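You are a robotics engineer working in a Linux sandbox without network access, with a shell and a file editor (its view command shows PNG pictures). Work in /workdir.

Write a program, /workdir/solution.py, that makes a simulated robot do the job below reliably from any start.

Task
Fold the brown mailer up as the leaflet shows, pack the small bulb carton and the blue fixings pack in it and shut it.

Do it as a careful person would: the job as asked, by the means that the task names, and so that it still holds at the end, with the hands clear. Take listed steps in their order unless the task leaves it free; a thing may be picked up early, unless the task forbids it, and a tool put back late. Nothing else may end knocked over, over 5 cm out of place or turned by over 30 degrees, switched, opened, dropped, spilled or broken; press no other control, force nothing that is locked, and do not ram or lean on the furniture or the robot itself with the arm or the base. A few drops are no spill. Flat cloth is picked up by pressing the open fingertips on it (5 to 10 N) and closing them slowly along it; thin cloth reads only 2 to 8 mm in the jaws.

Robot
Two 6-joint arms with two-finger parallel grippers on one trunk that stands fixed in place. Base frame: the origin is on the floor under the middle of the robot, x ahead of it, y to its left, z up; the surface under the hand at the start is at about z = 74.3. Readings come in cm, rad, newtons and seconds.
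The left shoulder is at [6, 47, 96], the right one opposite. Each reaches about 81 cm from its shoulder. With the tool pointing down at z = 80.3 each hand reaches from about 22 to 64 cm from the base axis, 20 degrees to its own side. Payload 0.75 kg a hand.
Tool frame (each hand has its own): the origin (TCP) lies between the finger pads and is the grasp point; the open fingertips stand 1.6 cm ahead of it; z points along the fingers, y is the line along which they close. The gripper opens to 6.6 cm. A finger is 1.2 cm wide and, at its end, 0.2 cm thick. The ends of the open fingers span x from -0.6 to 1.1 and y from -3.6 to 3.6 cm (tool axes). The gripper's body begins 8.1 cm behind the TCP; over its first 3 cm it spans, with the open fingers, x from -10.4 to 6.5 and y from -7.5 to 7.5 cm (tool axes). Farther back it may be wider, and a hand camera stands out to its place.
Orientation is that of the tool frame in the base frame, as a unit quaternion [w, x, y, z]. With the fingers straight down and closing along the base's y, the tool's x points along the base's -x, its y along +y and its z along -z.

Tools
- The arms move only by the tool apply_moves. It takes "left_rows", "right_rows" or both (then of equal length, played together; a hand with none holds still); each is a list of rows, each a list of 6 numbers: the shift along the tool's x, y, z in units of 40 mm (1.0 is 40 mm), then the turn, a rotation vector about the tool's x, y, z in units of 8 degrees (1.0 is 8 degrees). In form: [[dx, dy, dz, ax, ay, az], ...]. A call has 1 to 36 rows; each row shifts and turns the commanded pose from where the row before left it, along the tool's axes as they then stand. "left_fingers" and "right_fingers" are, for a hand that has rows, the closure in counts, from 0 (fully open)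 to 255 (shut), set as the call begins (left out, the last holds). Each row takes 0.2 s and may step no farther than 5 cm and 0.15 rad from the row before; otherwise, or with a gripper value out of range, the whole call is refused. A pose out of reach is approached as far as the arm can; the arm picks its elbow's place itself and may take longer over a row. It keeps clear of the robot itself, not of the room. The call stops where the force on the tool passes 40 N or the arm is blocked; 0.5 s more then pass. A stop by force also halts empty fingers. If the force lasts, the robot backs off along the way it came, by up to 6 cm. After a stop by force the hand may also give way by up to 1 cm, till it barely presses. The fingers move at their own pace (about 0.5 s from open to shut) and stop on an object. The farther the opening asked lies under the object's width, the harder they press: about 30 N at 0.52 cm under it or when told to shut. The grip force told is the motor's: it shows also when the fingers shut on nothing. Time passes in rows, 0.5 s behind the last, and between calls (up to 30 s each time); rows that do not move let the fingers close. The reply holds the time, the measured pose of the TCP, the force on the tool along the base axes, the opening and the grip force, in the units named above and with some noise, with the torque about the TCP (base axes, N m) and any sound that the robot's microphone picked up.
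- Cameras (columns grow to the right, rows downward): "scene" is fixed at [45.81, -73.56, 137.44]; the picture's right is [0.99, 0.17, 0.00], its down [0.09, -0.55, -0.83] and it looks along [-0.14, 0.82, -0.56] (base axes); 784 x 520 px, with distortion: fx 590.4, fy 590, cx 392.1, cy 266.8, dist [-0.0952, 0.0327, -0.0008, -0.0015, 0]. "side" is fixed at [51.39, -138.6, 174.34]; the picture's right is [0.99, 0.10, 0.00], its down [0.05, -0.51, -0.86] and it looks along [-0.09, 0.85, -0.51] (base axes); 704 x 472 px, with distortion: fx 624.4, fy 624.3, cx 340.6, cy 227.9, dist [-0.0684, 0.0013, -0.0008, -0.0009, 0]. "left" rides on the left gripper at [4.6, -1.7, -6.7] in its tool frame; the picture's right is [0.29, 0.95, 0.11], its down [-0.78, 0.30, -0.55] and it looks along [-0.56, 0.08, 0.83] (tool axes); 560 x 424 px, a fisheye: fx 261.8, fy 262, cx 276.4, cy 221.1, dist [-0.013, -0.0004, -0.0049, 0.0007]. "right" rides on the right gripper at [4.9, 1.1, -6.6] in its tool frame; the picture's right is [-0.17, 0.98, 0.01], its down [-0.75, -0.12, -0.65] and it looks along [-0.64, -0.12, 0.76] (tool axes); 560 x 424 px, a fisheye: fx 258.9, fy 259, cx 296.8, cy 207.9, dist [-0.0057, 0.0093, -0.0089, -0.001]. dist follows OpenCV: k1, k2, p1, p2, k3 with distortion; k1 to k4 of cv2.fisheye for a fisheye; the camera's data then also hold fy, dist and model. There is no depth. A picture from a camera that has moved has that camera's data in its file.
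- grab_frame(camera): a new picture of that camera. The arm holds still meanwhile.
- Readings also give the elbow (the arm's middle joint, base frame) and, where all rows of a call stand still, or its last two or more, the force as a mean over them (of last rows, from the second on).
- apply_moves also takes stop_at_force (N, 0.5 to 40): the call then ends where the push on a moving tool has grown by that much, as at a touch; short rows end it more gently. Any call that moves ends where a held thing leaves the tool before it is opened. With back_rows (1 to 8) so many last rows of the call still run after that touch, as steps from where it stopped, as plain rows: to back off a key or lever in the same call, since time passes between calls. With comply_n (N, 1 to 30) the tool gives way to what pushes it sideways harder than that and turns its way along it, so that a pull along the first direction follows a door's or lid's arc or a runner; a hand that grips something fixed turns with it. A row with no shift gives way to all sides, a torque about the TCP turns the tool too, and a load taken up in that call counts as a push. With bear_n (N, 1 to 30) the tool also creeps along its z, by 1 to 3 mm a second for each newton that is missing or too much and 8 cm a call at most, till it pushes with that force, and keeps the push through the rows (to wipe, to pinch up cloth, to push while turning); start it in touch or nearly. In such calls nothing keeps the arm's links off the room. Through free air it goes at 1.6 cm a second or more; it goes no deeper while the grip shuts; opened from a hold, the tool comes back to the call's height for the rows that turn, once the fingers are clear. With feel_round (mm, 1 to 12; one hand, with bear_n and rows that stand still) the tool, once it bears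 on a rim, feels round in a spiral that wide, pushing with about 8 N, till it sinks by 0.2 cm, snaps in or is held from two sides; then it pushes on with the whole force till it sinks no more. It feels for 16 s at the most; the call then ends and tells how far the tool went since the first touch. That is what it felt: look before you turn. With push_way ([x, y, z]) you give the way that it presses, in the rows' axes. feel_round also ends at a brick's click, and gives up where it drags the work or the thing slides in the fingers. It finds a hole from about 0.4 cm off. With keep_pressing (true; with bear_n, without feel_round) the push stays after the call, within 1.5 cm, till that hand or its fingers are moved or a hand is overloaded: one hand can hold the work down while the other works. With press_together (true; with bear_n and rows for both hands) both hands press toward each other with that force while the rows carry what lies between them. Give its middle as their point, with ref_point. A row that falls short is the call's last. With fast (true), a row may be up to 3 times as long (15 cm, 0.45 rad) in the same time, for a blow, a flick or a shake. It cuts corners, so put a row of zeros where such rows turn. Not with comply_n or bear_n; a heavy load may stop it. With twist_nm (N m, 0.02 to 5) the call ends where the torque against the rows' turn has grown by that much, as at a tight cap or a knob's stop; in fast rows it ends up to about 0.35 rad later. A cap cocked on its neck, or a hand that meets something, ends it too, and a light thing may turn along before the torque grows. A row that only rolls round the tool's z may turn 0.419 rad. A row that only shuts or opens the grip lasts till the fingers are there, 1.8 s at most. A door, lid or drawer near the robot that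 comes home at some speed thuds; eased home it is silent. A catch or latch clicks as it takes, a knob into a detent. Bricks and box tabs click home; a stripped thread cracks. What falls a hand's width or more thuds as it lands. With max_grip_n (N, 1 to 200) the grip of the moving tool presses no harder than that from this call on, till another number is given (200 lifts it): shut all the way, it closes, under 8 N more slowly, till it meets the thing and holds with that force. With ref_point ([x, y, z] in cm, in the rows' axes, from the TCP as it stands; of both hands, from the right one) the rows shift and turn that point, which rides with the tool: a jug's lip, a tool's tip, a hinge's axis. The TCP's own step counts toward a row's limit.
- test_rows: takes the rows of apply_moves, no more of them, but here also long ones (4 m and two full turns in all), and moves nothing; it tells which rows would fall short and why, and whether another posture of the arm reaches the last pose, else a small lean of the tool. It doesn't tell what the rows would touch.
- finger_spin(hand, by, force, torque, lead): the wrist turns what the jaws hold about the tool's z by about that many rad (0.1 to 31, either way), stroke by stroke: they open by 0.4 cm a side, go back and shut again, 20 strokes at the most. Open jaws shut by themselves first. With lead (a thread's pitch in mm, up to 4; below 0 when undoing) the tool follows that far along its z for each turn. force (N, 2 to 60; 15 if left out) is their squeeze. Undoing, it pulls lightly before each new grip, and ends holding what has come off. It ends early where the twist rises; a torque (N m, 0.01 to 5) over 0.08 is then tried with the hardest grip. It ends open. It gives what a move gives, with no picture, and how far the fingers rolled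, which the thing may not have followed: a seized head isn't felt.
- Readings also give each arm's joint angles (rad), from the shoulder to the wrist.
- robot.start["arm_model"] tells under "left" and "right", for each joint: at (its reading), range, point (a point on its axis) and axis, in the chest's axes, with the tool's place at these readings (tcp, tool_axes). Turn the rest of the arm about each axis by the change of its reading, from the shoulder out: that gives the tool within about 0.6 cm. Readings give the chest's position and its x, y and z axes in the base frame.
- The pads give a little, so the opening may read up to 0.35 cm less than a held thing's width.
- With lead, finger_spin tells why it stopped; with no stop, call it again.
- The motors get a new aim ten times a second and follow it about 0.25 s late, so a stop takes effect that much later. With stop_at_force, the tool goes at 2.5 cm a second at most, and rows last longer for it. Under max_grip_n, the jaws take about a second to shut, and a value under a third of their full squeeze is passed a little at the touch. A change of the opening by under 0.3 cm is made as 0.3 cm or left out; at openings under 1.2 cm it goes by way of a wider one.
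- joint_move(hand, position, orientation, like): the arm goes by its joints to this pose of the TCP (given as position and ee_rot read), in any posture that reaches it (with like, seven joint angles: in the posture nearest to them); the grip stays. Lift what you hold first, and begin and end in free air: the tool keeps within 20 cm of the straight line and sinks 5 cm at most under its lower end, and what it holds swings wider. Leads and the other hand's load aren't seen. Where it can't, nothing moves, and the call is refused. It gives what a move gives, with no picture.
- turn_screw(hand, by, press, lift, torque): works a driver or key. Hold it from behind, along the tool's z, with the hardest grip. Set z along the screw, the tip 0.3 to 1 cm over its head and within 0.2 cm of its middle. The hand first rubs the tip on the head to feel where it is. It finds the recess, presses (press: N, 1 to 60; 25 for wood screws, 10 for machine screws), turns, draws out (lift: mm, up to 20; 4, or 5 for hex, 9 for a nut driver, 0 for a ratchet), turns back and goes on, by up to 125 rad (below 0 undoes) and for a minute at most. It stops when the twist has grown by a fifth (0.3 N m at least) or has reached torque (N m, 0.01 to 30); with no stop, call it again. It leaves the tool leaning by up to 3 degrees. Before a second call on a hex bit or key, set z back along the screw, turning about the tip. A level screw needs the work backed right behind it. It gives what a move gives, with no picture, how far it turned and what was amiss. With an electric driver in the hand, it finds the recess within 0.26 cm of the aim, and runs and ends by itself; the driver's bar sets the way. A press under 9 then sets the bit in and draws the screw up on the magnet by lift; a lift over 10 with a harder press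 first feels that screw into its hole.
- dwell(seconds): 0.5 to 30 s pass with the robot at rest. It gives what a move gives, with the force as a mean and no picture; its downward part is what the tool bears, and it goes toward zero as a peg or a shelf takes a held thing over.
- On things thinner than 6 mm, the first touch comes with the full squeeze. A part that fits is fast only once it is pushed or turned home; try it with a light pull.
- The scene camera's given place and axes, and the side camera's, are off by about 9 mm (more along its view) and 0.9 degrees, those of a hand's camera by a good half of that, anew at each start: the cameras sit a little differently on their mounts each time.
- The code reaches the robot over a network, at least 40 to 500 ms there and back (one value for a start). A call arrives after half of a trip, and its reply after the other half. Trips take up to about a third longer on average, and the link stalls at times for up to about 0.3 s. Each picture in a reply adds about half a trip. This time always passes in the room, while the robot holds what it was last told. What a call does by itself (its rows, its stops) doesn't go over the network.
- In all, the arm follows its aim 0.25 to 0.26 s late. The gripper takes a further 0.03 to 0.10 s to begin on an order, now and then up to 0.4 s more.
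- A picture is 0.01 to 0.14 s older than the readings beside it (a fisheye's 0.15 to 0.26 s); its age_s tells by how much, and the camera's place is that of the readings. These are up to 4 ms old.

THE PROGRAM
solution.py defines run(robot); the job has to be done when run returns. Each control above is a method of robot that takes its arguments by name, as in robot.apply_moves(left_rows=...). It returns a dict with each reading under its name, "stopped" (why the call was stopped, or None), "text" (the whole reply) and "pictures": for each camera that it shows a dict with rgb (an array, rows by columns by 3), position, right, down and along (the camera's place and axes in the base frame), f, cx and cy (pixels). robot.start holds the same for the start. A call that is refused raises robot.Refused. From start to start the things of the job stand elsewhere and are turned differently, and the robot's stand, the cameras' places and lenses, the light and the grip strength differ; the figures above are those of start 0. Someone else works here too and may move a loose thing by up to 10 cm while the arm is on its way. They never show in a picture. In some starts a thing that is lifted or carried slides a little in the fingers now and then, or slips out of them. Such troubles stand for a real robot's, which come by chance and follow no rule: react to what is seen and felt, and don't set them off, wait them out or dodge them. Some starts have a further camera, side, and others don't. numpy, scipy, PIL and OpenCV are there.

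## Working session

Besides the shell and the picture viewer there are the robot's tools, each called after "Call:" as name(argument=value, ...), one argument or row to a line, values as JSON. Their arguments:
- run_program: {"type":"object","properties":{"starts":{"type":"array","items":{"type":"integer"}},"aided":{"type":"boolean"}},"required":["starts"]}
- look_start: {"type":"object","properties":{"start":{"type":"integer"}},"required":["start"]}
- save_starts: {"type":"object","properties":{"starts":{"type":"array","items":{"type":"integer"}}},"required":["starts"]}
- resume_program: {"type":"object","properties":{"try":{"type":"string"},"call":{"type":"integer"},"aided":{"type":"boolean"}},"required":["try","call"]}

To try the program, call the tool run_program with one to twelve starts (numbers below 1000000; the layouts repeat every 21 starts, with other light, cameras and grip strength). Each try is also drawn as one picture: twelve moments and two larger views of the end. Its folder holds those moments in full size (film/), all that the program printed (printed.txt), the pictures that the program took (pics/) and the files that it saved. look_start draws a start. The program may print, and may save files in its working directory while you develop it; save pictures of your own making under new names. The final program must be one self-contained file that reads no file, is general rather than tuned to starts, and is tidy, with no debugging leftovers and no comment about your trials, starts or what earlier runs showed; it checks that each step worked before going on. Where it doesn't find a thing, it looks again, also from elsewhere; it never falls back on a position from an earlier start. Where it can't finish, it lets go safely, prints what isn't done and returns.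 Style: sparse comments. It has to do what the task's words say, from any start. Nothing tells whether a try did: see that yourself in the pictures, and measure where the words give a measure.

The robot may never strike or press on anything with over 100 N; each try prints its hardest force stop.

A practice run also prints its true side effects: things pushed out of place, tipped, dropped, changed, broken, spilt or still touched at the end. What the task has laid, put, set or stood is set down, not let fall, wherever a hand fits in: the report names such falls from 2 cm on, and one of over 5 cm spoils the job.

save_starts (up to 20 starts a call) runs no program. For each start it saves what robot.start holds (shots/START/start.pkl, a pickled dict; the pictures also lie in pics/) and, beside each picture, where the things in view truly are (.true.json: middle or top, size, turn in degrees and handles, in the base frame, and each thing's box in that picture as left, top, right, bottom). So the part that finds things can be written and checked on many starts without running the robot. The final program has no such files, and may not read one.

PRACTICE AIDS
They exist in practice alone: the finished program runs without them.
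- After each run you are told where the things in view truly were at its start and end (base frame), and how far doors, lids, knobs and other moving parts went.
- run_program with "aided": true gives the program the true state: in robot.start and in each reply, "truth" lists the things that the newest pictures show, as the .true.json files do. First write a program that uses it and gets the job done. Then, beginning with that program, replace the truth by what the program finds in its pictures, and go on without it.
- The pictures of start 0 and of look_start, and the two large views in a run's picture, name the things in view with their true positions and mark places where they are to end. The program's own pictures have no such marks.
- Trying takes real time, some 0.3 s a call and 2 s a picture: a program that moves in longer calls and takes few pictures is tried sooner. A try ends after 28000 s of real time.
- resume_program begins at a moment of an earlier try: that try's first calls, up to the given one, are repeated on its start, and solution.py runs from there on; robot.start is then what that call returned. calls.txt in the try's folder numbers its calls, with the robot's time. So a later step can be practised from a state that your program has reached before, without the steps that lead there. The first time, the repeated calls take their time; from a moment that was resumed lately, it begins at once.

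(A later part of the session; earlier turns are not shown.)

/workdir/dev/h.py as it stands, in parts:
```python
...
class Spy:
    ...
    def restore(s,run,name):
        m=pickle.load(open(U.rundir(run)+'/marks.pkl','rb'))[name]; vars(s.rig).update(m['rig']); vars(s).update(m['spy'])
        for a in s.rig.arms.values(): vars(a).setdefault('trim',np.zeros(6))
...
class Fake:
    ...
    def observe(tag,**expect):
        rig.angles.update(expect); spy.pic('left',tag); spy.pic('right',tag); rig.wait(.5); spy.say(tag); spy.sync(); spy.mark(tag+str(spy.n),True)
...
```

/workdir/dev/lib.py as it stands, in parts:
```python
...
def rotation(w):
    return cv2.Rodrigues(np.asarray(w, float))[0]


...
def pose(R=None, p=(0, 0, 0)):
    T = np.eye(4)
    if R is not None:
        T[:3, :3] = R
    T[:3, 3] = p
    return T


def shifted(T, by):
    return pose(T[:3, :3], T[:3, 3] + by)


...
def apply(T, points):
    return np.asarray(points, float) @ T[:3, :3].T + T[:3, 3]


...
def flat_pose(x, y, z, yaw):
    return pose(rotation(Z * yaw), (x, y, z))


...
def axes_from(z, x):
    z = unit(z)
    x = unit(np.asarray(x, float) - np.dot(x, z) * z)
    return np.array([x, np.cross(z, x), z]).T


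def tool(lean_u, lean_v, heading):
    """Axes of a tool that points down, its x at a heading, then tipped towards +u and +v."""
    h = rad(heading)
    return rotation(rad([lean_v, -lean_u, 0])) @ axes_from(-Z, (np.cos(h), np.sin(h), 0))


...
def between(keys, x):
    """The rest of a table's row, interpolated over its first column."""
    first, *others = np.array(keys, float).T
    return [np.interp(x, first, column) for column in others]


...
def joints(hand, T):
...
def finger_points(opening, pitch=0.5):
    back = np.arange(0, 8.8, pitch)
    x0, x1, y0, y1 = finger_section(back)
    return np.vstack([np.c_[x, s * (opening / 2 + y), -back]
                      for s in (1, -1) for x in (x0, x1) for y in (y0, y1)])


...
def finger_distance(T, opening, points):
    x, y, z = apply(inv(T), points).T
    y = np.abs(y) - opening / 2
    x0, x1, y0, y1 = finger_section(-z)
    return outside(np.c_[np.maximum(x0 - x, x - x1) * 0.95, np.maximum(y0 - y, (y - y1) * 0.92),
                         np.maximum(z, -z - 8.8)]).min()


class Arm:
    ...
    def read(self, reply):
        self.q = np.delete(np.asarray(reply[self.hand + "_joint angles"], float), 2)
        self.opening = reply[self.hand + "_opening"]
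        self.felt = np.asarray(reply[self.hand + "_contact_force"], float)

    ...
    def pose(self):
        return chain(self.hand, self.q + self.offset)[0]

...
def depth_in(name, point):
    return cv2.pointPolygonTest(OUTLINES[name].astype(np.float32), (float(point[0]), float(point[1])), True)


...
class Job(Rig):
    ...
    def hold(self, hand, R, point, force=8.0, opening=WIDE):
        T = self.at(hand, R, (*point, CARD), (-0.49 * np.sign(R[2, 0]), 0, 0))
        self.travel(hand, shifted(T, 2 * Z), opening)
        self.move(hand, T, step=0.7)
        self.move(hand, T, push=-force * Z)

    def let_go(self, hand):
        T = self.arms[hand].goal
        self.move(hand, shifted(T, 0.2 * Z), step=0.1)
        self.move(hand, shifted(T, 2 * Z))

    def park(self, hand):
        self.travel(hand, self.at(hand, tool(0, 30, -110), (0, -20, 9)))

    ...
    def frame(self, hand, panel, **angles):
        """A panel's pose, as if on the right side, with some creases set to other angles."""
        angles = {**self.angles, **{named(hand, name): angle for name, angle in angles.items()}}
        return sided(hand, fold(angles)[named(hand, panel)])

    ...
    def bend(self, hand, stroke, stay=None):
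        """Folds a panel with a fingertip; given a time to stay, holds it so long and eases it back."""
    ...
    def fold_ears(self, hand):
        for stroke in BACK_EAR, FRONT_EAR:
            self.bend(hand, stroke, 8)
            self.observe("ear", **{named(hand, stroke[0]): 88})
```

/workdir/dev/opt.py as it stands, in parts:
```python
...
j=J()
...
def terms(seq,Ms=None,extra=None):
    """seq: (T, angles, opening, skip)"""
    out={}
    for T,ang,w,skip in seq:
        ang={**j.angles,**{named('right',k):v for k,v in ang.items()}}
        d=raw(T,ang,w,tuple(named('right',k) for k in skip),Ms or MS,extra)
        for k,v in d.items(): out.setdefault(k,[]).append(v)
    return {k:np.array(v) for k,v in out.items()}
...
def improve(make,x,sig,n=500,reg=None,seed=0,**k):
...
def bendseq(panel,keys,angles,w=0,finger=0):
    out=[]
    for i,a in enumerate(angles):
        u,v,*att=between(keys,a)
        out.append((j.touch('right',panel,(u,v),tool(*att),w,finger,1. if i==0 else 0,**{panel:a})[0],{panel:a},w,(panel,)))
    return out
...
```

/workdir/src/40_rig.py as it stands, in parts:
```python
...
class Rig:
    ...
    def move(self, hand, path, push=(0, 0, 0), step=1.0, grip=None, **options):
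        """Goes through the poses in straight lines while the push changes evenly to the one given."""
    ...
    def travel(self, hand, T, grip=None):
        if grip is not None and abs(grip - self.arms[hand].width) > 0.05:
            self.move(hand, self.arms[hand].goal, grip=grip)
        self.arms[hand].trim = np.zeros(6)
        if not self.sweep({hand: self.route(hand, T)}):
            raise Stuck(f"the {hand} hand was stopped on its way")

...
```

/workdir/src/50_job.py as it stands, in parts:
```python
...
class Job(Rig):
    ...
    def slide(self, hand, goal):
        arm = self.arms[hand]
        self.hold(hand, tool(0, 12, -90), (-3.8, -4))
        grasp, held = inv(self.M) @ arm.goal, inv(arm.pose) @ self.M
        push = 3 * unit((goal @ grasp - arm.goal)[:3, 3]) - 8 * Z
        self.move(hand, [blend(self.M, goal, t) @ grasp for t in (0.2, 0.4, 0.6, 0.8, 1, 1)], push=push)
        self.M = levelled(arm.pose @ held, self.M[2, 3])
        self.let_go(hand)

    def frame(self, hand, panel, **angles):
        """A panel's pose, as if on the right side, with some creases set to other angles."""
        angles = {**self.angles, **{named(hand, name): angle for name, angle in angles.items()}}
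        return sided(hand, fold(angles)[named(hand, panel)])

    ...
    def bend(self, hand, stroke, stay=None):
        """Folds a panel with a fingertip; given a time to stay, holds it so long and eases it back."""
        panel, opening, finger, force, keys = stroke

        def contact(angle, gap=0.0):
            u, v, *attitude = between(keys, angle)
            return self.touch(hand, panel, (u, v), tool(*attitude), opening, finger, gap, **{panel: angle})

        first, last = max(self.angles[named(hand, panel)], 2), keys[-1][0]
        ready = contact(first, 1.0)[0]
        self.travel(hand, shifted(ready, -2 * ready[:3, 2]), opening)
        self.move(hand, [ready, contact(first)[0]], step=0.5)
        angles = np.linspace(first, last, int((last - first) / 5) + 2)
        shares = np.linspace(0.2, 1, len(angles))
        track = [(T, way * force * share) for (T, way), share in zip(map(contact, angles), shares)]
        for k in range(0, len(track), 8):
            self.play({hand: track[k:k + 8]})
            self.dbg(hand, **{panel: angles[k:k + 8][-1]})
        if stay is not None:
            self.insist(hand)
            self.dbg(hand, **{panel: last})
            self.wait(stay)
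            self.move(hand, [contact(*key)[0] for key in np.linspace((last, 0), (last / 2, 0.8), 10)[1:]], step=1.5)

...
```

View /workdir/tmp/a.png

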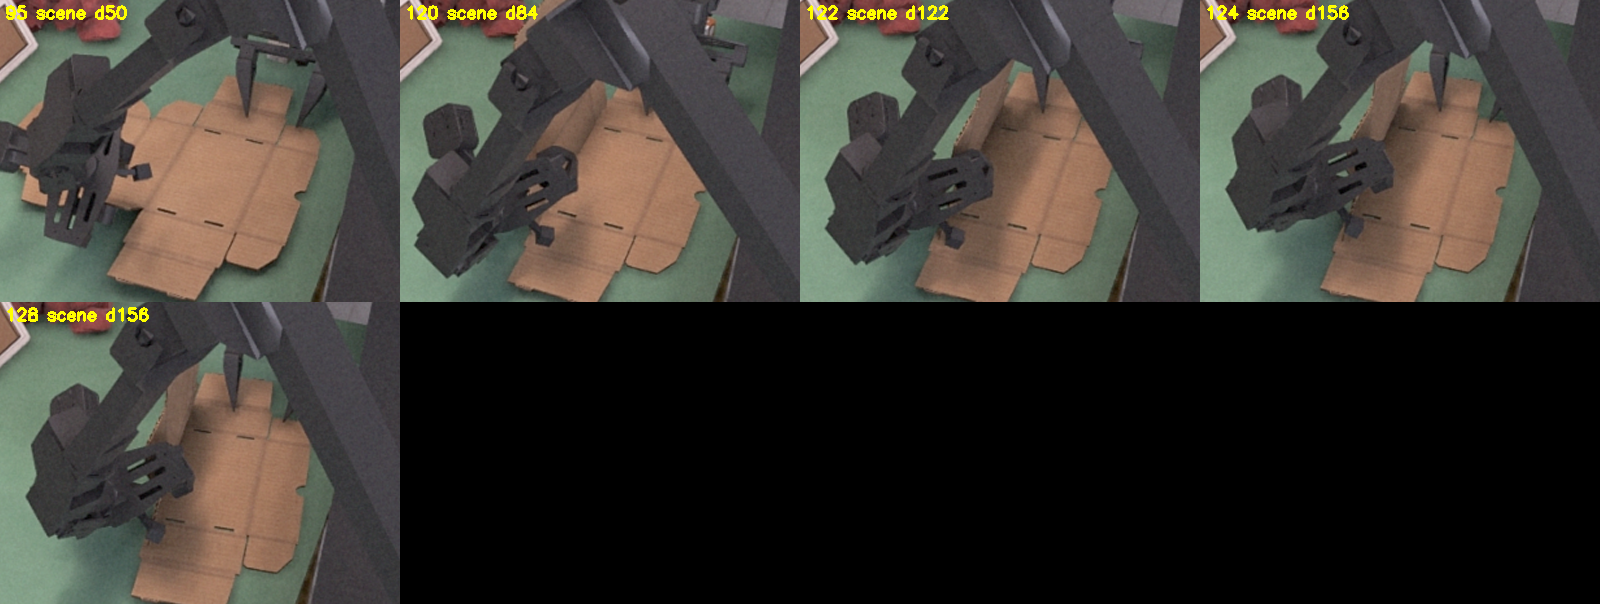

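```bash
cd /workdir/dev; cat > a_clamp.py <<'E'
from opt import *
import sys
j.angles.update({'right inner':8})
def fork(wall, ear, radius, past, slant, flip=1):
    T = j.frame('right', "back ear", back=wall, back_ear=ear)
    return pose(T[:3, :3] @ axes_from(rotation(Z * rad(slant)) @ Y, -X*flip), apply(T, (5.4 + radius, -8.99 - past, CARD / 2)))
def seq(slant,past,e,flip=1): return [(fork(w,a,3.3,past,slant,flip),dict(back=w,back_ear=a),.3,('back ear',)) for w in (52,75,100,120,135,145,152) for a in [np.interp(w,(52,100,152),(5,0,e))]]
for slant,past,e,flip in ((30,2,-30,1),(30,2,-45,1),(40,2.5,-30,1),(40,2.5,-45,1),(30,2,-60,1),(20,2,-60,1)):
    print(slant,past,e)
    for M in (flat_pose(34,-3,74,0),flat_pose(40,0,74,0),flat_pose(40,0,74,.3)):
        t=terms(seq(slant,past,e,flip),[M]); print('  j',np.round(t['j'],1),np.round(joints('right',M@seq(slant,past,e,flip)[-1][0])[3:],1),'plat',t['plat'].min().round(1))
    print('  ',*[f'{k} {np.round(t[k],1)}' for k in ('body','tab','fing')])
E
python3 a_clamp.py
```

```text
30 2 -30
  j [ 2.4  3.4 -0.  -0.1  2.5  4.1  3.7] [2.2 0.7 2.1] plat 6.1
  j [ 1.2  2.4  1.8 -1.6  0.6  2.5  3.1] [2.  0.6 2.4] plat 11.8
  j [-2.2  0.4  1.7  0.7 -1.8  0.   1.4] [1.4 0.8 2.7] plat 17.4
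   body [1.4 1.1 0.4 0.3 1.1 1.1 1.1] tab [1.  1.3 1.1 1.  1.9 1.8 1.7] fing [4. 4. 4. 4. 4. 4. 4.]
30 2 -45
  j [ 2.4  3.4 -0.  -1.1  0.5  1.5  1.7] [1.7 0.4 2.6] plat 7.3
  j [ 1.2  2.4  1.8 -0.6 -1.6 -0.9 -0.6] [1.3 0.4 3. ] plat 13.2
  j [-2.2  0.4  1.7  1.3 -0.5 -1.7 -1.2] [1.  0.7 3.1] plat 17.9
   body [1.4 1.1 0.4 0.9 2.9 3.4 3.9] tab [1.  1.3 1.1 1.6 3.4 4.1 4.7] fing [4. 4. 4. 4. 4. 4. 4.]
40 2.5 -30
  j [ 2.5  3.8  1.2 -0.2  3.2  3.1  2. ] [2.7 0.6 1.9] plat 4.5
  j [ 1.1  2.7  3.3 -1.2  1.4  2.2  2.1] [2.4 0.5 2.1] plat 10.1
  j [-2.7  0.6  2.3  1.1 -1.5  1.   3. ] [1.7 0.6 2.5] plat 15.4
   body [2.1 2.1 2.1 2.  2.2 1.8 1.6] tab [2.1 3.  2.8 2.6 3.  2.5 2.3] fing [3.7 3.8 4.  3.7 4.1 4.5 4.8]
40 2.5 -45
  j [ 2.5  3.8  1.2 -1.3  1.2  1.2  0.4] [2.2 0.3 2.1] plat 5.8
  j [ 1.1  2.7  3.3  0.1 -1.5 -0.1  0.2] [1.6 0.2 2.8] plat 11.4
  j [-2.7  0.6  2.3  1.7 -0.6 -1.5 -0.3] [1.1 0.5 3. ] plat 16.2
   body [2.1 2.1 2.1 2.2 2.5 2.7 3. ] tab [2.1 3.  2.8 3.2 4.5 4.8 5. ] fing [3.7 3.8 4.  3.9 4.8 5.  5. ]
30 2 -60
  j [ 2.4  3.4 -0.  -1.5 -1.6 -0.8  0.8] [ 0.7  0.4 -2.8] plat 8.2
  j [1.2 2.4 1.8 0.4 0.2 0.9 2. ] [ 0.6  0.5 -2.7] plat 14.0
  j [-2.2  0.4  1.7  1.6  0.5  0.  -0. ] [ 0.6  0.8 -2.9] plat 18.4
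   body [1.4 1.1 0.4 1.8 3.8 4.4 4.8] tab [1.  1.3 1.1 2.3 4.8 6.5 7.5] fing [4. 4. 4. 4. 4. 4. 4.]
20 2 -60
  j [ 2.2  2.8 -0.8 -1.7 -1.7 -1.   0.1] [ 0.8  0.6 -2.9] plat 10.3
  j [ 1.2  1.9  0.8  0.  -0.   0.4  1.2] [ 0.7  0.8 -2.8] plat 16.0
  j [-1.3  0.1  0.9  0.6  0.7  0.1  0. ] [ 0.6  1.1 -2.9] plat 20.6
   body [-0.1 -0.4 -0.9  1.4  3.7  5.   5. ] tab [-0.4 -0.3 -0.6  0.7  3.5  5.7  7.1] fing [4.2 4.2 4.2 4.2 4.2 4.2 4.2]
```

```bash
cd /workdir/dev; cat > a_wall.py <<'E'
from opt import *
import sys
def reg(x):
    r=(np.diff(x[:,3:],axis=0)**2).sum()/2e4
    for a,least in ((60,-.05),(80,0.05),(100,.2),(130,.25),(156,.25)):
        n=j.frame('right','back',back=a)[:3,2]; r+=20*max(0,least-(w>0)*.2-tool(*between(x,a)[2:])[:,2]@n)
    return r
sig=[0,0,0,6,6,12]; Ms=[flat_pose(33,-3,74,.08),flat_pose(35,0,74,-.08),flat_pose(35,-3,74,.08)]; j.angles.update({'right back ear':0,'right inner':8})
A=[60,60,70,80,90,100,110,120,130,145,156]
sk=lambda q:[(T,a,w,('back','back ear')) for T,a,w,_ in q]
w=float(sys.argv[1])
for hd in (-120,-160,170,-20):
    k=[(60,9.7,-7.5,-22,65,-120 if hd!=-20 else -20),(100,9.7,-7.5,-20,55,hd%-360),(156,9.9,-7.5,-15,45,hd%-360)]
    x=improve(lambda x:sk(bendseq('back',x,A,w,-(w>0))),k,sig,n=600,reg=reg,Ms=Ms)
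E
(python3 a_wall.py 0 > /tmp/b.txt & python3 a_wall.py 3.5; wait; cat /tmp/b.txt)
cat >> a_clamp.py <<'E'
print()
for x,y,a in ((34,-3,0),(34,-3,.3),(34,-3,.6),(38,0,.3),(38,0,.6),(38,5,.3),(38,5,.6)):
    q=np.array([joints('right',flat_pose(x,y,74,a)@T) for T,*_ in seq(40,2.5,-25)]); print(x,y,a,'q3',np.round(q[:,3],1),'q5',np.round(np.unwrap(q[:,5]),1),'q2',q[:,2].min().round(1))
E
python3 a_clamp.py | tail -7
```

```text
[[60.0, 9.7, -7.5, -29.3, 64.3, -95.3], [100.0, 9.7, -7.5, -32.6, 51.8, -49.3], [156.0, 9.9, -7.5, -32.4, 33.8, -24.2]] {'j': 1.0, 'body': 0.6, 'tab': 1.1, 'plat': 15.0, 'fing': 0.7}
[[60.0, 9.7, -7.5, -9.1, 66.9, -105.9], [100.0, 9.7, -7.5, -20.8, 57.1, -147.4], [156.0, 9.9, -7.5, -23.4, 55.9, -148.3]] {'j': 2.3, 'body': -0.3, 'tab': 1.2, 'plat': 14.2, 'fing': -2.2}
[[60.0, 9.7, -7.5, -18.8, 64.2, -128.4], [100.0, 9.7, -7.5, -25.7, 58.5, -166.9], [156.0, 9.9, -7.5, -22.0, 57.6, -169.0]] {'j': 1.8, 'body': -0.4, 'tab': 0.7, 'plat': 15.1, 'fing': -2.3}
[[60.0, 9.7, -7.5, -16.7, 60.1, 15.7], [100.0, 9.7, -7.5, -21.9, 59.8, 27.6], [156.0, 9.9, -7.5, -12.4, 40.8, 23.9]] {'j': 1.1, 'body': -0.5, 'tab': -1.4, 'plat': 10.2, 'fing': -1.4}
[[60.0, 9.7, -7.5, -33.5, 64.0, -110.4], [100.0, 9.7, -7.5, -27.4, 63.6, -106.6], [156.0, 9.9, -7.5, -24.7, 49.9, -110.4]] {'j': -0.1, 'body': 0.4, 'tab': -0.2, 'plat': 15.4, 'fing': -0.6}
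[[60.0, 9.7, -7.5, -33.0, 64.3, -111.4], [100.0, 9.7, -7.5, -27.2, 63.4, -109.7], [156.0, 9.9, -7.5, -23.5, 51.6, -111.3]] {'j': -0.0, 'body': 0.4, 'tab': -0.2, 'plat': 15.2, 'fing': -0.6}
[[60.0, 9.7, -7.5, -32.3, 64.3, -112.9], [100.0, 9.7, -7.5, -28.2, 62.2, -106.4], [156.0, 9.9, -7.5, -26.4, 49.5, -109.2]] {'j': 0.0, 'body': 0.3, 'tab': -0.2, 'plat': 15.7, 'fing': -0.7}
[[60.0, 9.7, -7.5, -25.1, 62.6, 22.5], [100.0, 9.7, -7.5, -30.2, 62.2, 26.0], [156.0, 9.9, -7.5, -24.1, 44.3, 26.5]] {'j': 0.7, 'body': -0.3, 'tab': -0.7, 'plat': 12.0, 'fing': -0.6}
34 -3 0 q3 [1.1 1.3 1.8 2.1 2.3 2.6 2.7] q5 [-1.5 -2.  -2.8 -3.4 -3.9 -4.2 -4.4] q2 1.6
34 -3 0.3 q3 [0.9 1.  1.3 1.5 1.7 1.9 2. ] q5 [-1.4 -1.9 -2.5 -3.1 -3.5 -3.8 -4.1] q2 1.0
34 -3 0.6 q3 [0.9 0.8 1.  1.1 1.2 1.4 1.5] q5 [-1.2 -1.7 -2.3 -2.9 -3.3 -3.6 -3.8] q2 0.2
38 0 0.3 q3 [0.9 1.  1.2 1.4 1.6 1.7 1.9] q5 [-1.1 -1.7 -2.3 -2.9 -3.3 -3.7 -3.9] q2 0.4
38 0 0.6 q3 [0.9 0.9 0.9 1.  1.2 1.3 1.4] q5 [-1.1 -1.5 -2.2 -2.7 -3.1 -3.4 -3.6] q2 0.2
38 5 0.3 q3 [1.  1.  1.2 1.4 1.5 1.7 1.9] q5 [-1.  -1.6 -2.2 -2.8 -3.2 -3.5 -3.8] q2 0.2
38 5 0.6 q3 [0.9 0.9 0.9 1.  1.1 1.2 1.3] q5 [-1.1 -1.4 -2.  -2.6 -3.  -3.2 -3.5] q2 0.2
```

```bash
cd /workdir/dev; cat > a_wall.py <<'E'
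from opt import *
import sys
def reg(x):
    r=(np.diff(x[:,3:],axis=0)**2).sum()/1e4
    for a,least in ((45,-.1),(60,-.1),(80,-.05),(100,0),(130,.1),(156,.1)):
        n=j.frame('right','back',back=a)[:3,2]; r+=20*max(0,least-tool(*between(x,a)[2:])[:,2]@n)
    return r
sig=[0,0,0,4,4,7]; Ms=[flat_pose(33,-4,74,.08),flat_pose(35,0,74,-.08),flat_pose(35,-4,74,.08)]; j.angles.update({'right back ear':0,'right inner':8})
A=[48,50,60,70,80,90,100,110,120,128,135,142,149,156]
sk=lambda q:[(T,a,w,('back','back ear','lid')) for T,a,w,_ in q]
w=6.6
k=[[(45,9.8,-7.6,-17,67,-130),(90,9.8,-7.6,-10,68,-110),(125,9.9,-7.6,-24,52,-120),(156,10,-7.6,-35,33,-145)],[(45,9.8,-7.6,-17,67,-130),(90,9.8,-7.6,-15,66,-125),(125,9.9,-7.6,-25,48,-155),(156,10,-7.6,-20,25,-175)]][int(sys.argv[1])]
x=improve(lambda x:sk(bendseq('back',x,A,w,-1)),k,sig,n=1200,reg=reg,Ms=Ms)
for a,v in terms(sk(bendseq('back',x,A,w,-1)),Ms).items(): print(a,np.round(v,1))
E
(python3 a_wall.py 0 > /tmp/b.txt & python3 a_wall.py 1; wait; cat /tmp/b.txt)
```

```text
[[45.0, 9.8, -7.6, -17.7, 70.3, -134.1], [90.0, 9.8, -7.6, -17.8, 68.8, -133.5], [125.0, 9.9, -7.6, -26.9, 46.5, -150.7], [156.0, 10.0, -7.6, -27.2, 47.9, -151.4]] {'j': 1.8, 'body': 0.5, 'tab': 1.6, 'plat': 14.7, 'fing': -2.3}
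j [1.8 2.  2.2 2.4 2.5 2.7 2.9 3.1 3.  3.  3.  3.  3.  2.9]
body [1.2 1.3 1.  0.8 0.5 0.8 0.6 0.5 1.4 2.8 3.5 4.1 4.1 3.6]
tab [1.6 1.7 2.2 2.6 2.9 3.1 4.  4.7 5.4 5.5 5.1 4.7 4.2 3.7]
plat [20.  18.9 18.4 17.8 17.2 16.4 16.4 16.5 16.7 16.6 16.1 15.6 15.1 14.7]
fing [ 2.6  1.4  2.2  2.8  2.7 -1.  -2.3  0.6  2.7  2.5  2.5  2.4  2.3  2.2]
[[45.0, 9.8, -7.6, -16.2, 67.3, -115.1], [90.0, 9.8, -7.6, -10.3, 63.9, -116.7], [125.0, 9.9, -7.6, -20.8, 63.4, -137.9], [156.0, 10.0, -7.6, -21.3, 61.1, -139.2]] {'j': 2.1, 'body': 0.4, 'tab': 2.1, 'plat': 12.7, 'fing': -2.3}
j [2.1 2.4 2.7 2.9 3.2 3.4 3.4 3.3 3.2 3.1 3.1 3.1 3.1 3.1]
body [1.1 1.1 1.  0.8 0.7 0.4 0.5 1.1 1.6 2.2 2.7 2.7 2.3 1.9]
tab [2.3 2.4 3.  3.4 3.7 4.  4.5 4.1 3.6 3.3 3.1 2.8 2.5 2.1]
plat [19.3 18.2 17.5 16.7 15.9 15.  15.1 14.7 14.5 14.3 13.9 13.4 13.1 12.7]
fing [ 1.8  0.   0.7  1.4  2.1  2.7 -0.4 -2.3 -0.2  3.   2.9  2.7  2.6  2.4]
```

```bash
cd /workdir/dev; cat > a_wall.py <<'E'
from opt import *
import sys
def reg(x):
    r=(np.diff(x[:,3:],axis=0)**2).sum()/2e4
    for a,least in ((47,-.15),(60,-.1),(80,0.),(100,.2),(130,.25),(156,.25)):
        n=j.frame('right','back',back=a)[:3,2]; r+=20*max(0,least-tool(*between(x,a)[2:])[:,2]@n)
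    return r
sig=[0,0,0,4,4,8]; Ms=[flat_pose(33,-4,74,.08),flat_pose(35,0,74,-.08),flat_pose(35,-4,74,.08)]; j.angles.update({'right back ear':0,'right inner':8})
A=[47,47,52,58,65,72,80,90,100,115,130,145,158]
sk=lambda q:[(T,a,w,('back','back ear')) for T,a,w,_ in q]
k=[[[45,9.7,-7.7,-20,62,-50],[75.0, 9.7, -7.7, -22, 60, -50], [105.0, 9.7, -7.7, -25, 52, -45], [158.0, 9.9, -7.7, -25, 34, -25]],[[45,9.7,-7.7,-18,65,-95],[75.0, 9.7, -7.7, -20, 65, -85], [105.0, 9.7, -7.7, -25, 55, -70], [158.0, 9.9, -7.7, -25, 40, -60]]][int(sys.argv[1])]
x=improve(lambda x:sk(bendseq('back',x,A)),k,sig,n=1200,reg=reg,Ms=Ms)
for a,v in terms(sk(bendseq('back',x,A)),Ms).items(): print(a,np.round(v,1))
E
(python3 a_wall.py 0 > /tmp/b.txt & python3 a_wall.py 1; wait; cat /tmp/b.txt)
```

```text
[[45.0, 9.7, -7.7, -21.7, 64.2, -74.2], [75.0, 9.7, -7.7, -25.0, 68.1, -65.9], [105.0, 9.7, -7.7, -30.2, 59.7, -61.8], [158.0, 9.9, -7.7, -27.3, 48.3, -64.1]] {'j': 0.6, 'body': 0.5, 'tab': -1.0, 'plat': 14.9, 'fing': -1.1}
j [0.6 0.8 0.9 1.  1.1 1.1 1.3 1.5 1.7 1.9 2.2 2.4 2.5]
body [0.8 0.5 0.7 1.1 1.4 1.7 2.  2.  1.6 1.4 1.5 1.4 1.2]
tab [-1.  -1.  -0.6 -0.3 -0.2 -0.1  0.3  0.9  1.2  1.6  1.7  1.6  1.2]
plat [23.  22.  21.7 21.3 20.9 20.3 19.8 19.1 18.6 17.7 16.6 15.6 14.9]
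fing [-1.1 -1.  -0.4 -0.5 -0.3  0.2  0.3  0.1  0.6  1.5  2.1  2.3  2.5]
[[45.0, 9.7, -7.7, -31.6, 61.0, -64.3], [75.0, 9.7, -7.7, -25.8, 62.2, -42.7], [105.0, 9.7, -7.7, -31.4, 53.2, -41.2], [158.0, 9.9, -7.7, -28.5, 45.4, -41.1]] {'j': -0.1, 'body': 0.3, 'tab': -0.9, 'plat': 15.2, 'fing': -1.3}
j [-0.1  0.2  0.4  0.7  1.   1.1  1.   1.3  1.7  1.9  1.8  1.9  1.9]
body [0.6 0.3 0.4 0.7 0.9 1.2 1.4 1.9 2.5 3.4 2.6 1.8 1.2]
tab [-0.9 -0.9 -0.7 -0.4 -0.1  0.2  0.6  1.2  1.6  1.8  1.7  1.5  1.1]
plat [24.1 23.1 22.6 21.9 21.3 20.6 20.1 19.5 19.  17.9 16.8 15.9 15.2]
fing [-1.3 -0.8 -0.5 -0.4 -0.3  0.   0.4  0.7  0.9  1.3  1.6  1.9  2.1]
```

```bash
cd /workdir; dev/mk 6 <<'E' 
def main(j,s):
    s.restore(30,'up194'); h,o='right','left'
    j.hold(o, tool(0, 40, -90), (0, -14.2), 18); j.observe('held')
    j.bend(h,FRONT,8); j.observe('F',front=90)
    j.fold_ears(h)
    j.let_go(o); j.hold(h, tool(0, 40, -90), (0, -14.2), 18); j.observe('held')
    j.fold_ears(o)
    j.park(o); s.pic('scene'); j.observe('end')
E
```

```text
116 q345 -0.8 0.92 0.0 room 0.26 hands 4.5 plat 8.6 tab 7.4/4.2 xmax 41 body F 7.5 fing F -0.0
156 q345 -0.8 0.89 0.0 room 0.19 hands 2.5 plat 10.8 tab 5.3/2.1 xmax 43 body F 7.3 fing F 0.0
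156 q345 -0.8 0.89 0.0 room 0.19 hands 2.5 plat 10.8 tab 5.3/2.1 xmax 43 body F 7.3 fing F 0.0
36 q345 1.4 0.79 2.5 room 0.37 hands 24.9 plat 18.9 tab 2.8/3.0 xmax 54 body ri 3.1 fing rbe 0.0
75 q345 1.5 0.66 2.5 room 0.44 hands 23.0 plat 15.7 tab 3.5/3.5 xmax 51 body ri 2.6 fing rbe 0.0
113 q345 1.7 0.59 2.5 room 0.39 hands 20.6 plat 14.4 tab 3.2/3.5 xmax 50 body rw 2.1 fing rbe 0.0
152 q345 1.9 0.55 2.5 room 0.35 hands 18.8 plat 14.6 tab 2.3/3.2 xmax 51 body rw 1.6 fing rbe -0.0
152 q345 1.9 0.55 2.5 room 0.35 hands 18.8 plat 14.6 tab 2.3/3.2 xmax 51 body rw 1.6 fing rbe -0.0
36 q345 -0.2 0.75 -1.5 room 0.54 hands 16.2 plat 9.6 tab 10.3/2.9 xmax 43 body F 5.7 fing rfe -0.0
75 q345 -0.1 0.81 -1.6 room 0.49 hands 15.5 plat 11.4 tab 10.4/2.9 xmax 45 body F 5.6 fing rfe -0.1
113 q345 -0.0 0.90 -1.6 room 0.42 hands 13.2 plat 12.5 tab 10.5/2.9 xmax 46 body rw 4.9 fing rfe -0.1
152 q345 0.0 0.96 -1.7 room 0.38 hands 11.2 plat 12.3 tab 10.4/2.9 xmax 45 body rw 5.0 fing rfe -0.0 F 0.7
152 q345 0.0 0.96 -1.7 room 0.38 hands 11.2 plat 12.3 tab 10.4/2.9 xmax 45 body rw 5.0 fing rfe -0.0 F 0.7
38 q345 1.6 0.70 2.3 room 0.47 hands 24.8 plat 15.4 tab 2.8/3.0 xmax 51 body li 3.0 fing lbe 0.0
78 q345 1.8 0.58 2.3 room 0.38 hands 22.8 plat 12.7 tab 3.5/3.5 xmax 49 body li 2.6 fing lbe 0.0
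117 q345 2.0 0.53 2.3 room 0.33 hands 20.4 plat 12.1 tab 3.1/3.5 xmax 48 body lw 2.0 fing lbe -0.0
152 q345 2.2 0.51 2.2 room 0.31 hands 18.8 plat 12.7 tab 2.3/3.2 xmax 49 body lw 1.6 fing lbe 0.0
152 q345 2.2 0.51 2.2 room 0.31 hands 18.8 plat 12.7 tab 2.3/3.2 xmax 49 body lw 1.6 fing lbe 0.0
36 q345 -0.2 0.74 -1.3 room 0.54 hands 16.2 plat 8.8 tab 10.3/2.9 xmax 41 body F 5.7 fing lfe -0.0
75 q345 -0.1 0.78 -1.4 room 0.54 hands 15.5 plat 10.6 tab 10.4/2.9 xmax 43 body F 5.6 fing lfe -0.1
113 q345 -0.1 0.86 -1.5 room 0.47 hands 13.2 plat 12.0 tab 10.5/2.9 xmax 45 body lw 4.9 fing lfe -0.1
152 q345 -0.0 0.91 -1.5 room 0.42 hands 11.2 plat 12.0 tab 10.4/2.9 xmax 44 body lw 5.0 fing lfe -0.0 F 0.7
152 q345 -0.0 0.91 -1.5 room 0.42 hands 11.2 plat 12.0 tab 10.4/2.9 xmax 44 body lw 5.0 fing lfe -0.0 F 0.7
calls 274 time 173
```

Call:
resume_program(
  try="030_start6",
  call=194,
  aided=true,
)

```text
start 6: the program ran to its end; ended at 340 s after 24 calls; force stops 0; side effects: spares box left side is still touched; spares box left inner is still touched; picture: runs/032_start6/film.png
truly, at the start (base frame, cm): brown mailer middle [36.0, 5.0, 74.0], turned -97.0 degrees; small bulb carton middle [30.2, -29.1, 75.6], turned -107.0 degrees; brown mailer inside top [36.4, 5.0, 74.2], turned -97.0 degrees; blue fixings pack middle [34.4, 39.0, 74.8], turned -94.0 degrees; brown mailer left wall top middle [37.8, 20.4, 74.0], turned to 0.0 degrees (shut 90.0, open 0.0); brown mailer left inner wall middle [38.2, 23.6, 74.0], turned to 0.0 degrees (shut 90.0, open 0.0); brown mailer left outer wall middle [37.4, 17.2, 74.0], turned to -0.0 degrees (shut 90.0, open 0.0); brown mailer left front ear middle [29.2, 17.3, 74.0], turned to -0.0 degrees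 (shut 90.0, open 0.0); brown mailer left back ear middle [45.4, 15.4, 74.0], turned to 0.0 degrees (shut 90.0, open 0.0); brown mailer front wall middle [27.8, 6.0, 74.0], turned to 0.0 degrees (shut 90.0, open 0.0); brown mailer back wall middle [44.3, 4.1, 74.0], turned to -0.0 degrees (shut 90.0, open 0.0); brown mailer left lid wing middle [53.6, 13.4, 74.0], turned to 0.0 degrees (shut 90.0, open 0.0); brown mailer right front ear middle [26.6, -5.3, 74.0], turned to -0.0 degrees (shut 90.0, open 0.0); brown mailer right outer wall middle [34.6, -7.1, 74.0], turned to -0.0 degrees (shut 90.0, open 0.0); brown mailer right wall top middle [34.2, -10.3, 74.0], turned to 0.0 degrees (shut 90.0, open 0.0); brown mailer right inner wall middle [33.9, -13.5, 74.0], turned to 0.0 degrees (shut 90.0, open 0.0)
truly, at the end (base frame, cm): brown mailer middle [36.0, -1.3, 74.1], turned -103.0 degrees; small bulb carton middle [30.2, -29.1, 75.6], turned -107.0 degrees; brown mailer inside top [36.4, -1.4, 74.2], turned -103.0 degrees; blue fixings pack middle [34.4, 39.0, 74.8], turned -94.0 degrees; brown mailer left wall top middle [39.4, 13.8, 74.1], turned to -0.5 degrees (shut 90.0, open 0.0); brown mailer left inner wall middle [40.1, 16.9, 74.0], turned to 0.5 degrees (shut 90.0, open 0.0); brown mailer left outer wall middle [38.7, 10.7, 74.1], turned to -0.0 degrees (shut 90.0, open 0.0); brown mailer left front ear middle [32.3, 11.2, 76.7], turned to -11.2 degrees (shut 90.0, open 0.0); brown mailer left back ear middle [44.4, 8.5, 76.8], turned to 3.6 degrees (shut 90.0, open 0.0); brown mailer front wall middle [30.2, 0.1, 76.9], turned to 80.3 degrees (shut 90.0, open 0.0); brown mailer left lid wing middle [46.5, 6.9, 84.7], turned to 0.1 degrees (shut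 90.0, open 0.0); brown mailer right front ear middle [27.1, -10.8, 76.7], turned to -15.1 degrees (shut 90.0, open 0.0); brown mailer back wall middle [42.0, -2.7, 76.9], turned to 73.9 degrees (shut 90.0, open 0.0); brown mailer lid middle [44.2, -3.2, 84.7], turned to -0.1 degrees (shut 90.0, open 0.0); brown mailer tuck flap middle [46.3, -3.6, 92.1], turned to -0.0 degrees (shut 90.0, open 0.0); brown mailer right outer wall middle [33.2, -13.2, 74.1], turned to 0.0 degrees (shut 90.0, open 0.0)
truly, parts that move: brown mailer left wall top turns from 90 (shut) to 0 (open) degrees: 0 at the start, -0.5 to 1.3 on the way, -0.5 at the end; brown mailer left inner wall turns from 90 (shut) to 0 (open) degrees: 0 at the start, 0 to 6.6 on the way, 0.5 at the end; brown mailer left outer wall turns from 90 (shut) to 0 (open) degrees: -0 at the start, -1.3 to 3.1 on the way, -0 at the end; brown mailer left front ear turns from 90 (shut) to 0 (open) degrees: -0 at the start, -32.1 to 1 on the way, -11.2 at the end; brown mailer left back ear turns from 90 (shut) to 0 (open) degrees: 0 at the start, -6.9 to 9.6 on the way, 3.6 at the end; brown mailer front wall turns from 90 (shut) to 0 (open) degrees: 0 at the start, 0 to 149.5 on the way, 80.3 at the end; brown mailer back wall turns from 90 (shut) to 0 (open) degrees: -0 at the start, -0 to 119.5 on the way, 73.9 at the end; brown mailer left lid wing turns from 90 (shut) to 0 (open) degrees: 0 at the start, 0 to 0.1 on the way, 0.1 at the end
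```

```bash
cd /workdir; dev/o -t ear,end -n 4 -w 400
```

```text
== runs/032_start6
201 held F=81 B=75 lbe=4 lfe=-1 li=7 rbe=-1 rfe=-1 ri=7
205 d116 r -1.7,2.4,5.4 lag 5,-1,0 F -6,-8,3 g3.53 F=120
207 d156 r 0.0,3.1,4.2 lag -1,6,8 F -6,-6,12 g3.42 dM 0.3,0.1,0.1,0.7 F=143 lfe=-13 rfe=-11
211 d156 r 0.1,2.7,3.7 lag 0,2,4 F -2,2,17 g3.31 F=148 lfe=-25 rfe=-25
216 F F=89 lfe=-15 rfe=-15
 ! 218 stopped in row 7 (right hand): the held thing left the tool; the commanded pose is now the measured one []
Traceback (most recent call last):
 File "/workdir/dev/h.py", line 110, in launch
 try: main(rig,spy)
 ~~~~^^^^^^^^^
 File "solution.py", line 8, in main
 j.fold_ears(h)
 ~~~~~~~~~~~^^^
 File "/workdir/dev/lib.py", line 848, in fold_ears
 self.bend(hand, stroke, 8)
 ~~~~~~~~~^^^^^^^^^^^^^^^^^
 File "/workdir/dev/lib.py", line 793, in bend
 self.travel(hand, shifted(ready, -2 * ready[:3, 2]), opening)
 ~~~~~~~~~~~^^^^^^^^^^^^^^^^^^^^^^^^^^^^^^^^^^^^^^^^^^^^^^^^^^
 File "/workdir/dev/lib.py", line 666, in travel
 raise Stuck(f"the {hand} hand was stopped on its way")
lib.Stuck: the right hand was stopped on its way
Traceback (most recent call last):
  File "/workdir/dev/show.py", line 17, in <module>
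    save('a',grid(ims,a.n)); print(len(ims))
             ~~~~^^^^^^^^^
  File "/workdir/dev/util.py", line 34, in grid
    h=max(i.shape[0] for i in ims);w=max(i.shape[1] for i in ims)
ValueError: max() iterable argument is empty
```

```bash
cd /workdir; python3 - <<'E'
p='src/40_rig.py'; s=open(p).read()
s=s.replace('''        if grip is not None and abs(grip - self.arms[hand].width) > 0.05:
            self.move(hand, self.arms[hand].goal, grip=grip)
        self.arms[hand].trim = np.zeros(6)
''','''        arm = self.arms[hand]
        arm.trim = np.zeros(6)
        if grip is not None and abs(grip - arm.width) > 0.05:
            obstacles, here = self.obstacles(hand), arm.goal
            for _ in range(7):
                if all(finger_distance(here, w, obstacles) > 1 for w in np.linspace(arm.opening, grip, 4)):
                    break
                here = shifted(here, -here[:3, 2])
            if here is not arm.goal:
                self.move(hand, here)
            self.move(hand, here, grip=grip)
''')
open(p,'w').write(s)
E
dev/mk 6 <<'E' | grep -v q345
def main(j,s):
    s.restore(32,'F216'); h,o='right','left'
    j.fold_ears(h)
    j.let_go(o); j.hold(h, tool(0, 40, -90), (0, -13.2), 18); j.observe('held')
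    j.fold_ears(o)
    j.park(o); s.pic('scene'); j.observe('end')
E
sed -i 's/first, last = max(self.angles\[named(hand, panel)\], 2), keys/first, last = self.angles[named(hand, panel)], keys/' src/50_job.py; dev/dry 6 | grep -v q345
```

```text
calls 282 time 150
calls 284 time 152
```

Call:
resume_program(
  try="032_start6",
  call=216,
  aided=true,
)

```text
start 6: the program ran to its end; ended at 506 s after 101 calls; force stops 0; side effects: spares box right side is still touched; picture: runs/033_start6/film.png
truly, at the start (base frame, cm): brown mailer middle [36.0, 5.0, 74.0], turned -97.0 degrees; small bulb carton middle [30.2, -29.1, 75.6], turned -107.0 degrees; brown mailer inside top [36.4, 5.0, 74.2], turned -97.0 degrees; blue fixings pack middle [34.4, 39.0, 74.8], turned -94.0 degrees; brown mailer left wall top middle [37.8, 20.4, 74.0], turned to 0.0 degrees (shut 90.0, open 0.0); brown mailer left inner wall middle [38.2, 23.6, 74.0], turned to 0.0 degrees (shut 90.0, open 0.0); brown mailer left outer wall middle [37.4, 17.2, 74.0], turned to -0.0 degrees (shut 90.0, open 0.0); brown mailer left front ear middle [29.2, 17.3, 74.0], turned to -0.0 degrees (shut 90.0, open 0.0); brown mailer left back ear middle [45.4, 15.4, 74.0], turned to 0.0 degrees (shut 90.0, open 0.0); brown mailer front wall middle [27.8, 6.0, 74.0], turned to 0.0 degrees (shut 90.0, open 0.0); brown mailer back wall middle [44.3, 4.1, 74.0], turned to -0.0 degrees (shut 90.0, open 0.0); brown mailer left lid wing middle [53.6, 13.4, 74.0], turned to 0.0 degrees (shut 90.0, open 0.0); brown mailer right front ear middle [26.6, -5.3, 74.0], turned to -0.0 degrees (shut 90.0, open 0.0); brown mailer right outer wall middle [34.6, -7.1, 74.0], turned to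 -0.0 degrees (shut 90.0, open 0.0); brown mailer right wall top middle [34.2, -10.3, 74.0], turned to 0.0 degrees (shut 90.0, open 0.0); brown mailer right inner wall middle [33.9, -13.5, 74.0], turned to 0.0 degrees (shut 90.0, open 0.0)
truly, at the end (base frame, cm): brown mailer middle [43.5, 0.8, 74.1], turned -91.0 degrees; small bulb carton middle [30.2, -29.1, 75.6], turned -107.0 degrees; brown mailer inside top [43.9, 0.8, 74.2], turned -91.0 degrees; blue fixings pack middle [34.4, 39.0, 74.8], turned -94.0 degrees; brown mailer right wall top middle [43.2, -14.7, 74.1], turned to 1.0 degrees (shut 90.0, open 0.0); brown mailer right outer wall middle [43.3, -11.5, 74.0], turned to -0.0 degrees (shut 90.0, open 0.0); brown mailer right front ear middle [37.9, -10.5, 76.8], turned to 2.0 degrees (shut 90.0, open 0.0); brown mailer right inner wall middle [43.2, -17.9, 74.4], turned to 6.6 degrees (shut 90.0, open 0.0); brown mailer right back ear middle [49.1, -10.5, 76.9], turned to 22.1 degrees (shut 90.0, open 0.0); brown mailer left inner wall middle [43.8, 19.4, 74.4], turned to 6.7 degrees (shut 90.0, open 0.0); brown mailer left wall top middle [43.7, 16.2, 74.1], turned to 1.0 degrees (shut 90.0, open 0.0); brown mailer left front ear middle [38.3, 12.2, 76.8], turned to 2.2 degrees (shut 90.0, open 0.0); brown mailer left outer wall middle [43.7, 13.0, 74.0], turned to -0.0 degrees (shut 90.0, open 0.0); brown mailer left back ear middle [48.1, 10.1, 77.6], turned to 79.9 degrees (shut 90.0, open 0.0); brown mailer front wall middle [38.0, 0.9, 76.9], turned to 89.2 degrees (shut 90.0, open 0.0); brown mailer left lid wing middle [54.0, 10.9, 84.0], turned to 0.1 degrees (shut 90.0, open 0.0)
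truly, parts that move: brown mailer left wall top turns from 90 (shut) to 0 (open) degrees: 0 at the start, 0 to 1 on the way, 1 at the end; brown mailer left inner wall turns from 90 (shut) to 0 (open) degrees: 0 at the start, 0 to 6.7 on the way, 6.7 at the end; brown mailer left outer wall turns from 90 (shut) to 0 (open) degrees: -0 at the start, -3.4 to 2.6 on the way, -0 at the end; brown mailer left front ear turns from 90 (shut) to 0 (open) degrees: -0 at the start, -32.1 to 15.3 on the way, 2.2 at the end; brown mailer left back ear turns from 90 (shut) to 0 (open) degrees: 0 at the start, 0 to 141.7 on the way, 79.9 at the end; brown mailer front wall turns from 90 (shut) to 0 (open) degrees: 0 at the start, 0 to 149.5 on the way, 89.2 at the end; brown mailer back wall turns from 90 (shut) to 0 (open) degrees: -0 at the start, -0 to 100.7 on the way, 64 at the end; brown mailer left lid wing turns from 90 (shut) to 0 (open) degrees: 0 at the start, 0 to 0.1 on the way, 0.1 at the end
```

```bash
cd /workdir; dev/o -t ear,end -n 4 -w 400
```

```text
== runs/033_start6
223 d33 r 5.3,-12.2,3.0 lag 1,2,-1 F 8,3,-6 g0.00 dM 0.0,0.0,0.1,-0.1 tilt1 F=89 B=93 lbe=4 lfe=-15 li=7 rbe=16 rfe=-15 ri=7
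225 d73 r 4.0,-11.0,3.8 lag 9,-4,1 F 9,0,-5 g0.00 dM 0.0,0.0,0.1,-0.0 tilt1 B=98 rbe=39 ro=-4
227 d112 r 4.9,-9.5,4.1 lag 20,-14,4 F 3,-4,3 g0.00 dM -0.1,0.0,0.2,-0.3 tilt2 B=101 lo=2 ro=-6
229 d152 r 7.3,-9.2,4.2 lag 33,-27,8 F -4,-16,10 g0.00 dM 0.0,0.1,0.1,0.2 tilt1 B=87 L=3 rbe=34 rw=4 ro=-2
233 d152 r 6.6,-8.7,3.9 lag 26,-23,5 F 5,-14,12 g0.00 B=91 L=-4 lo=-0 rbe=44 rw=0 ro=-0
238 ear dM -2.2,-0.3,0.2,-8.1 tilt1 B=97 rbe=42 rw=-2 ro=-3 rt=1
243 d19 r -5.3,-12.1,3.2 lag 0,4,3 F -5,-5,1 g0.00 dM 0.0,0.0,0.1,0.1 F=96 B=81 L=-1 rbe=22 rfe=9 ro=-0
245 d59 r -3.7,-11.7,3.1 lag -4,4,1 F -6,-7,2 g0.00 dM 0.3,0.1,0.2,0.8 tilt1 F=108 lo=1 rfe=18 ro=-4
247 d98 r -2.9,-9.6,3.2 lag -10,6,2 F -10,-9,7 g0.00 dM 0.8,0.1,0.5,2.6 tilt3 F=122 lo=3 rfe=20 ro=-11 rt=2
249 d137 r -2.8,-6.7,3.2 lag -7,9,2 F -5,-6,3 g0.00 dM 1.2,0.2,0.0,3.7 F=116 lo=-0 rfe=1 ro=0 rt=1
251 d152 r -3.2,-5.9,3.2 lag -9,9,2 F -5,-7,3 g0.00 F=112
254 d152 r -2.3,-6.6,3.0 lag 0,2,0 F 0,2,3 g0.00 F=126
259 ear F=125
269 held dM 1.1,-0.1,0.0,5.7 F=89 rfe=3
275 d38 l 4.3,12.2,3.0 lag -1,0,-2 F 7,-3,-6 g0.00 dM 0.0,0.0,0.1,0.0 lbe=36
277 d78 l 2.6,10.1,3.2 lag -1,-1,-3 F 5,-1,-5 g0.00 B=82 lbe=75
279 d117 l 2.9,7.5,3.5 lag 2,-2,1 F -4,4,4 g0.00 B=72 lbe=113
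281 d152 l 4.3,6.2,3.5 lag 5,1,2 F -4,3,4 g0.00 B=64 lbe=142
285 d152 l 3.8,6.3,3.1 lag -1,0,-2 F 0,-1,0 g0.00 lbe=137
290 ear lbe=80
295 d19 l -5.3,12.0,3.1 lag 0,-5,2 F -5,4,1 g0.00 F=97 lfe=7
297 d59 l -3.6,11.6,3.0 lag -3,-4,1 F -7,7,3 g0.00 dM 0.4,0.0,0.2,-1.5 tilt1 F=108 lfe=15 lo=-3
299 d98 l -2.5,9.6,3.1 lag -6,-7,0 F -6,7,2 g0.00 dM 1.4,-0.1,0.2,-5.4 tilt1 F=110 lfe=13
301 d137 l -2.8,6.7,3.1 lag -7,-8,0 F -6,7,2 g0.00 dM 1.6,-0.1,0.1,-6.1 F=107 lfe=2 lo=0
303 d152 l -3.1,6.0,3.0 lag -8,-9,0 F -1,1,2 g0.00 F=106
307 d152 l -2.5,6.8,2.7 lag -2,0,-3 F 3,-6,0 g0.00 F=116
312 ear dM 1.9,-0.1,0.0,-7.0 F=99 lfe=7 rfe=2
317 end dM 0.0,0.0,0.0,-0.0 F=89 lfe=2
10
```

```bash
cd /workdir/dev; cat > a_ear.py <<'E'
from opt import *
import sys
j.angles.update({'back':88,'front':88,'right inner':8})
A=[-10,-10,10,30,50,70,90,110,130,150]
def high(x):
    out=[]
    for T,a,w,_ in bendseq(ear,x,A)[1:]:
        P=apply(inv(j.frame('right',ear,**a))@T,finger_points(0,.3)); lim=5.4+np.interp(a[ear],(60,150),(2.3,3.2))
        out.append(min([-p[2] for p in P if abs(p[0])>lim and depth_in('right '+ear,p)>-.3]+[9]))
    return np.array(out)
reg=lambda x:(np.diff(x[:,3:],axis=0)**2).sum()/2e4+3*np.maximum(0,.25-high(x)).sum()
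sig=[0,0,0,6,6,12]
if sys.argv[1]=='b':
  ear='back ear'
  for h in ((-90,-70,-30),(0,-7,-27),(-120,-140,-170)):
    x=improve(lambda x:bendseq(ear,x,A),[(0,6.4,-12.8,-10,45,h[0]),(70,6.5,-12.7,0,45,h[1]),(150,7.2,-12.6,10,48,h[2])],sig,reg=reg); print(high(x))
else:
  ear='front ear'
  for h in ((-90,-90,-90),(-45,-30,0),(-120,-140,-170)):
    x=improve(lambda x:bendseq(ear,x,A),[(0,-6.4,-12.8,5,42,h[0]),(70,-6.4,-12.7,0,40,h[1]),(150,-6.6,-12.6,-12,35,h[2])],sig,reg=reg); print(high(x))
E
time (python3 a_ear.py b > /tmp/b.txt & python3 a_ear.py f; wait; cat /tmp/b.txt)
```

```text
[[0.0, -6.4, -12.8, 19.3, 46.1, -70.7], [70.0, -6.4, -12.7, -2.0, 53.7, -112.8], [150.0, -6.6, -12.6, -8.9, 47.7, -106.5]] {'j': -0.8, 'body': 0.1, 'tab': 0.5, 'plat': 4.9, 'fing': 1.2}
[0.73 0.25 0.06 0.25 0.64 0.6  0.61 0.43 0.26]
[[0.0, -6.4, -12.8, 15.7, 43.6, -52.1], [70.0, -6.4, -12.7, 16.6, 49.0, -36.1], [150.0, -6.6, -12.6, -18.7, 26.6, -32.8]] {'j': -0.3, 'body': 0.2, 'tab': 0.5, 'plat': 4.3, 'fing': 1.5}
[1.23 0.91 0.79 0.64 0.56 0.35 0.26 0.25 0.36]
[[0.0, -6.4, -12.8, 46.4, 20.5, -94.3], [70.0, -6.4, -12.7, 7.1, 50.4, -146.4], [150.0, -6.6, -12.6, -9.7, 44.8, -196.1]] {'j': -0.8, 'body': 0.1, 'tab': 0.8, 'plat': 2.0, 'fing': 1.2}
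[0.7  0.27 0.28 0.42 0.5  0.63 0.69 0.55 0.56]
[[0.0, 6.4, -12.8, -7.5, 42.5, -115.3], [70.0, 6.5, -12.7, -6.7, 52.7, -128.0], [150.0, 7.2, -12.6, 25.7, 49.2, -27.4]] {'j': 0.1, 'body': -0.5, 'tab': 0.5, 'plat': 10.5, 'fing': 1.3}
[0.57 0.42 0.26 0.27 0.4  0.62 0.54 0.59 0.62]
[[0.0, 6.4, -12.8, -2.2, 40.6, 49.3], [70.0, 6.5, -12.7, 2.3, 42.5, 1.0], [150.0, 7.2, -12.6, 15.8, 47.7, -26.9]] {'j': 1.4, 'body': 1.1, 'tab': 1.5, 'plat': 12.2, 'fing': 1.3}
[0.93 0.83 0.87 0.8  0.3  0.53 0.61 0.53 0.37]
[[0.0, 6.4, -12.8, 3.0, 43.8, -122.4], [70.0, 6.5, -12.7, -1.0, 44.6, -159.3], [150.0, 7.2, -12.6, 17.1, 47.7, -196.3]] {'j': 1.4, 'body': 0.4, 'tab': 1.5, 'plat': 17.8, 'fing': 1.2}
[0.56 0.49 0.57 0.5  0.49 0.46 0.44 0.36 0.3 ]
real	0m48.334s
user	1m34.382s
sys	0m0.129s
```

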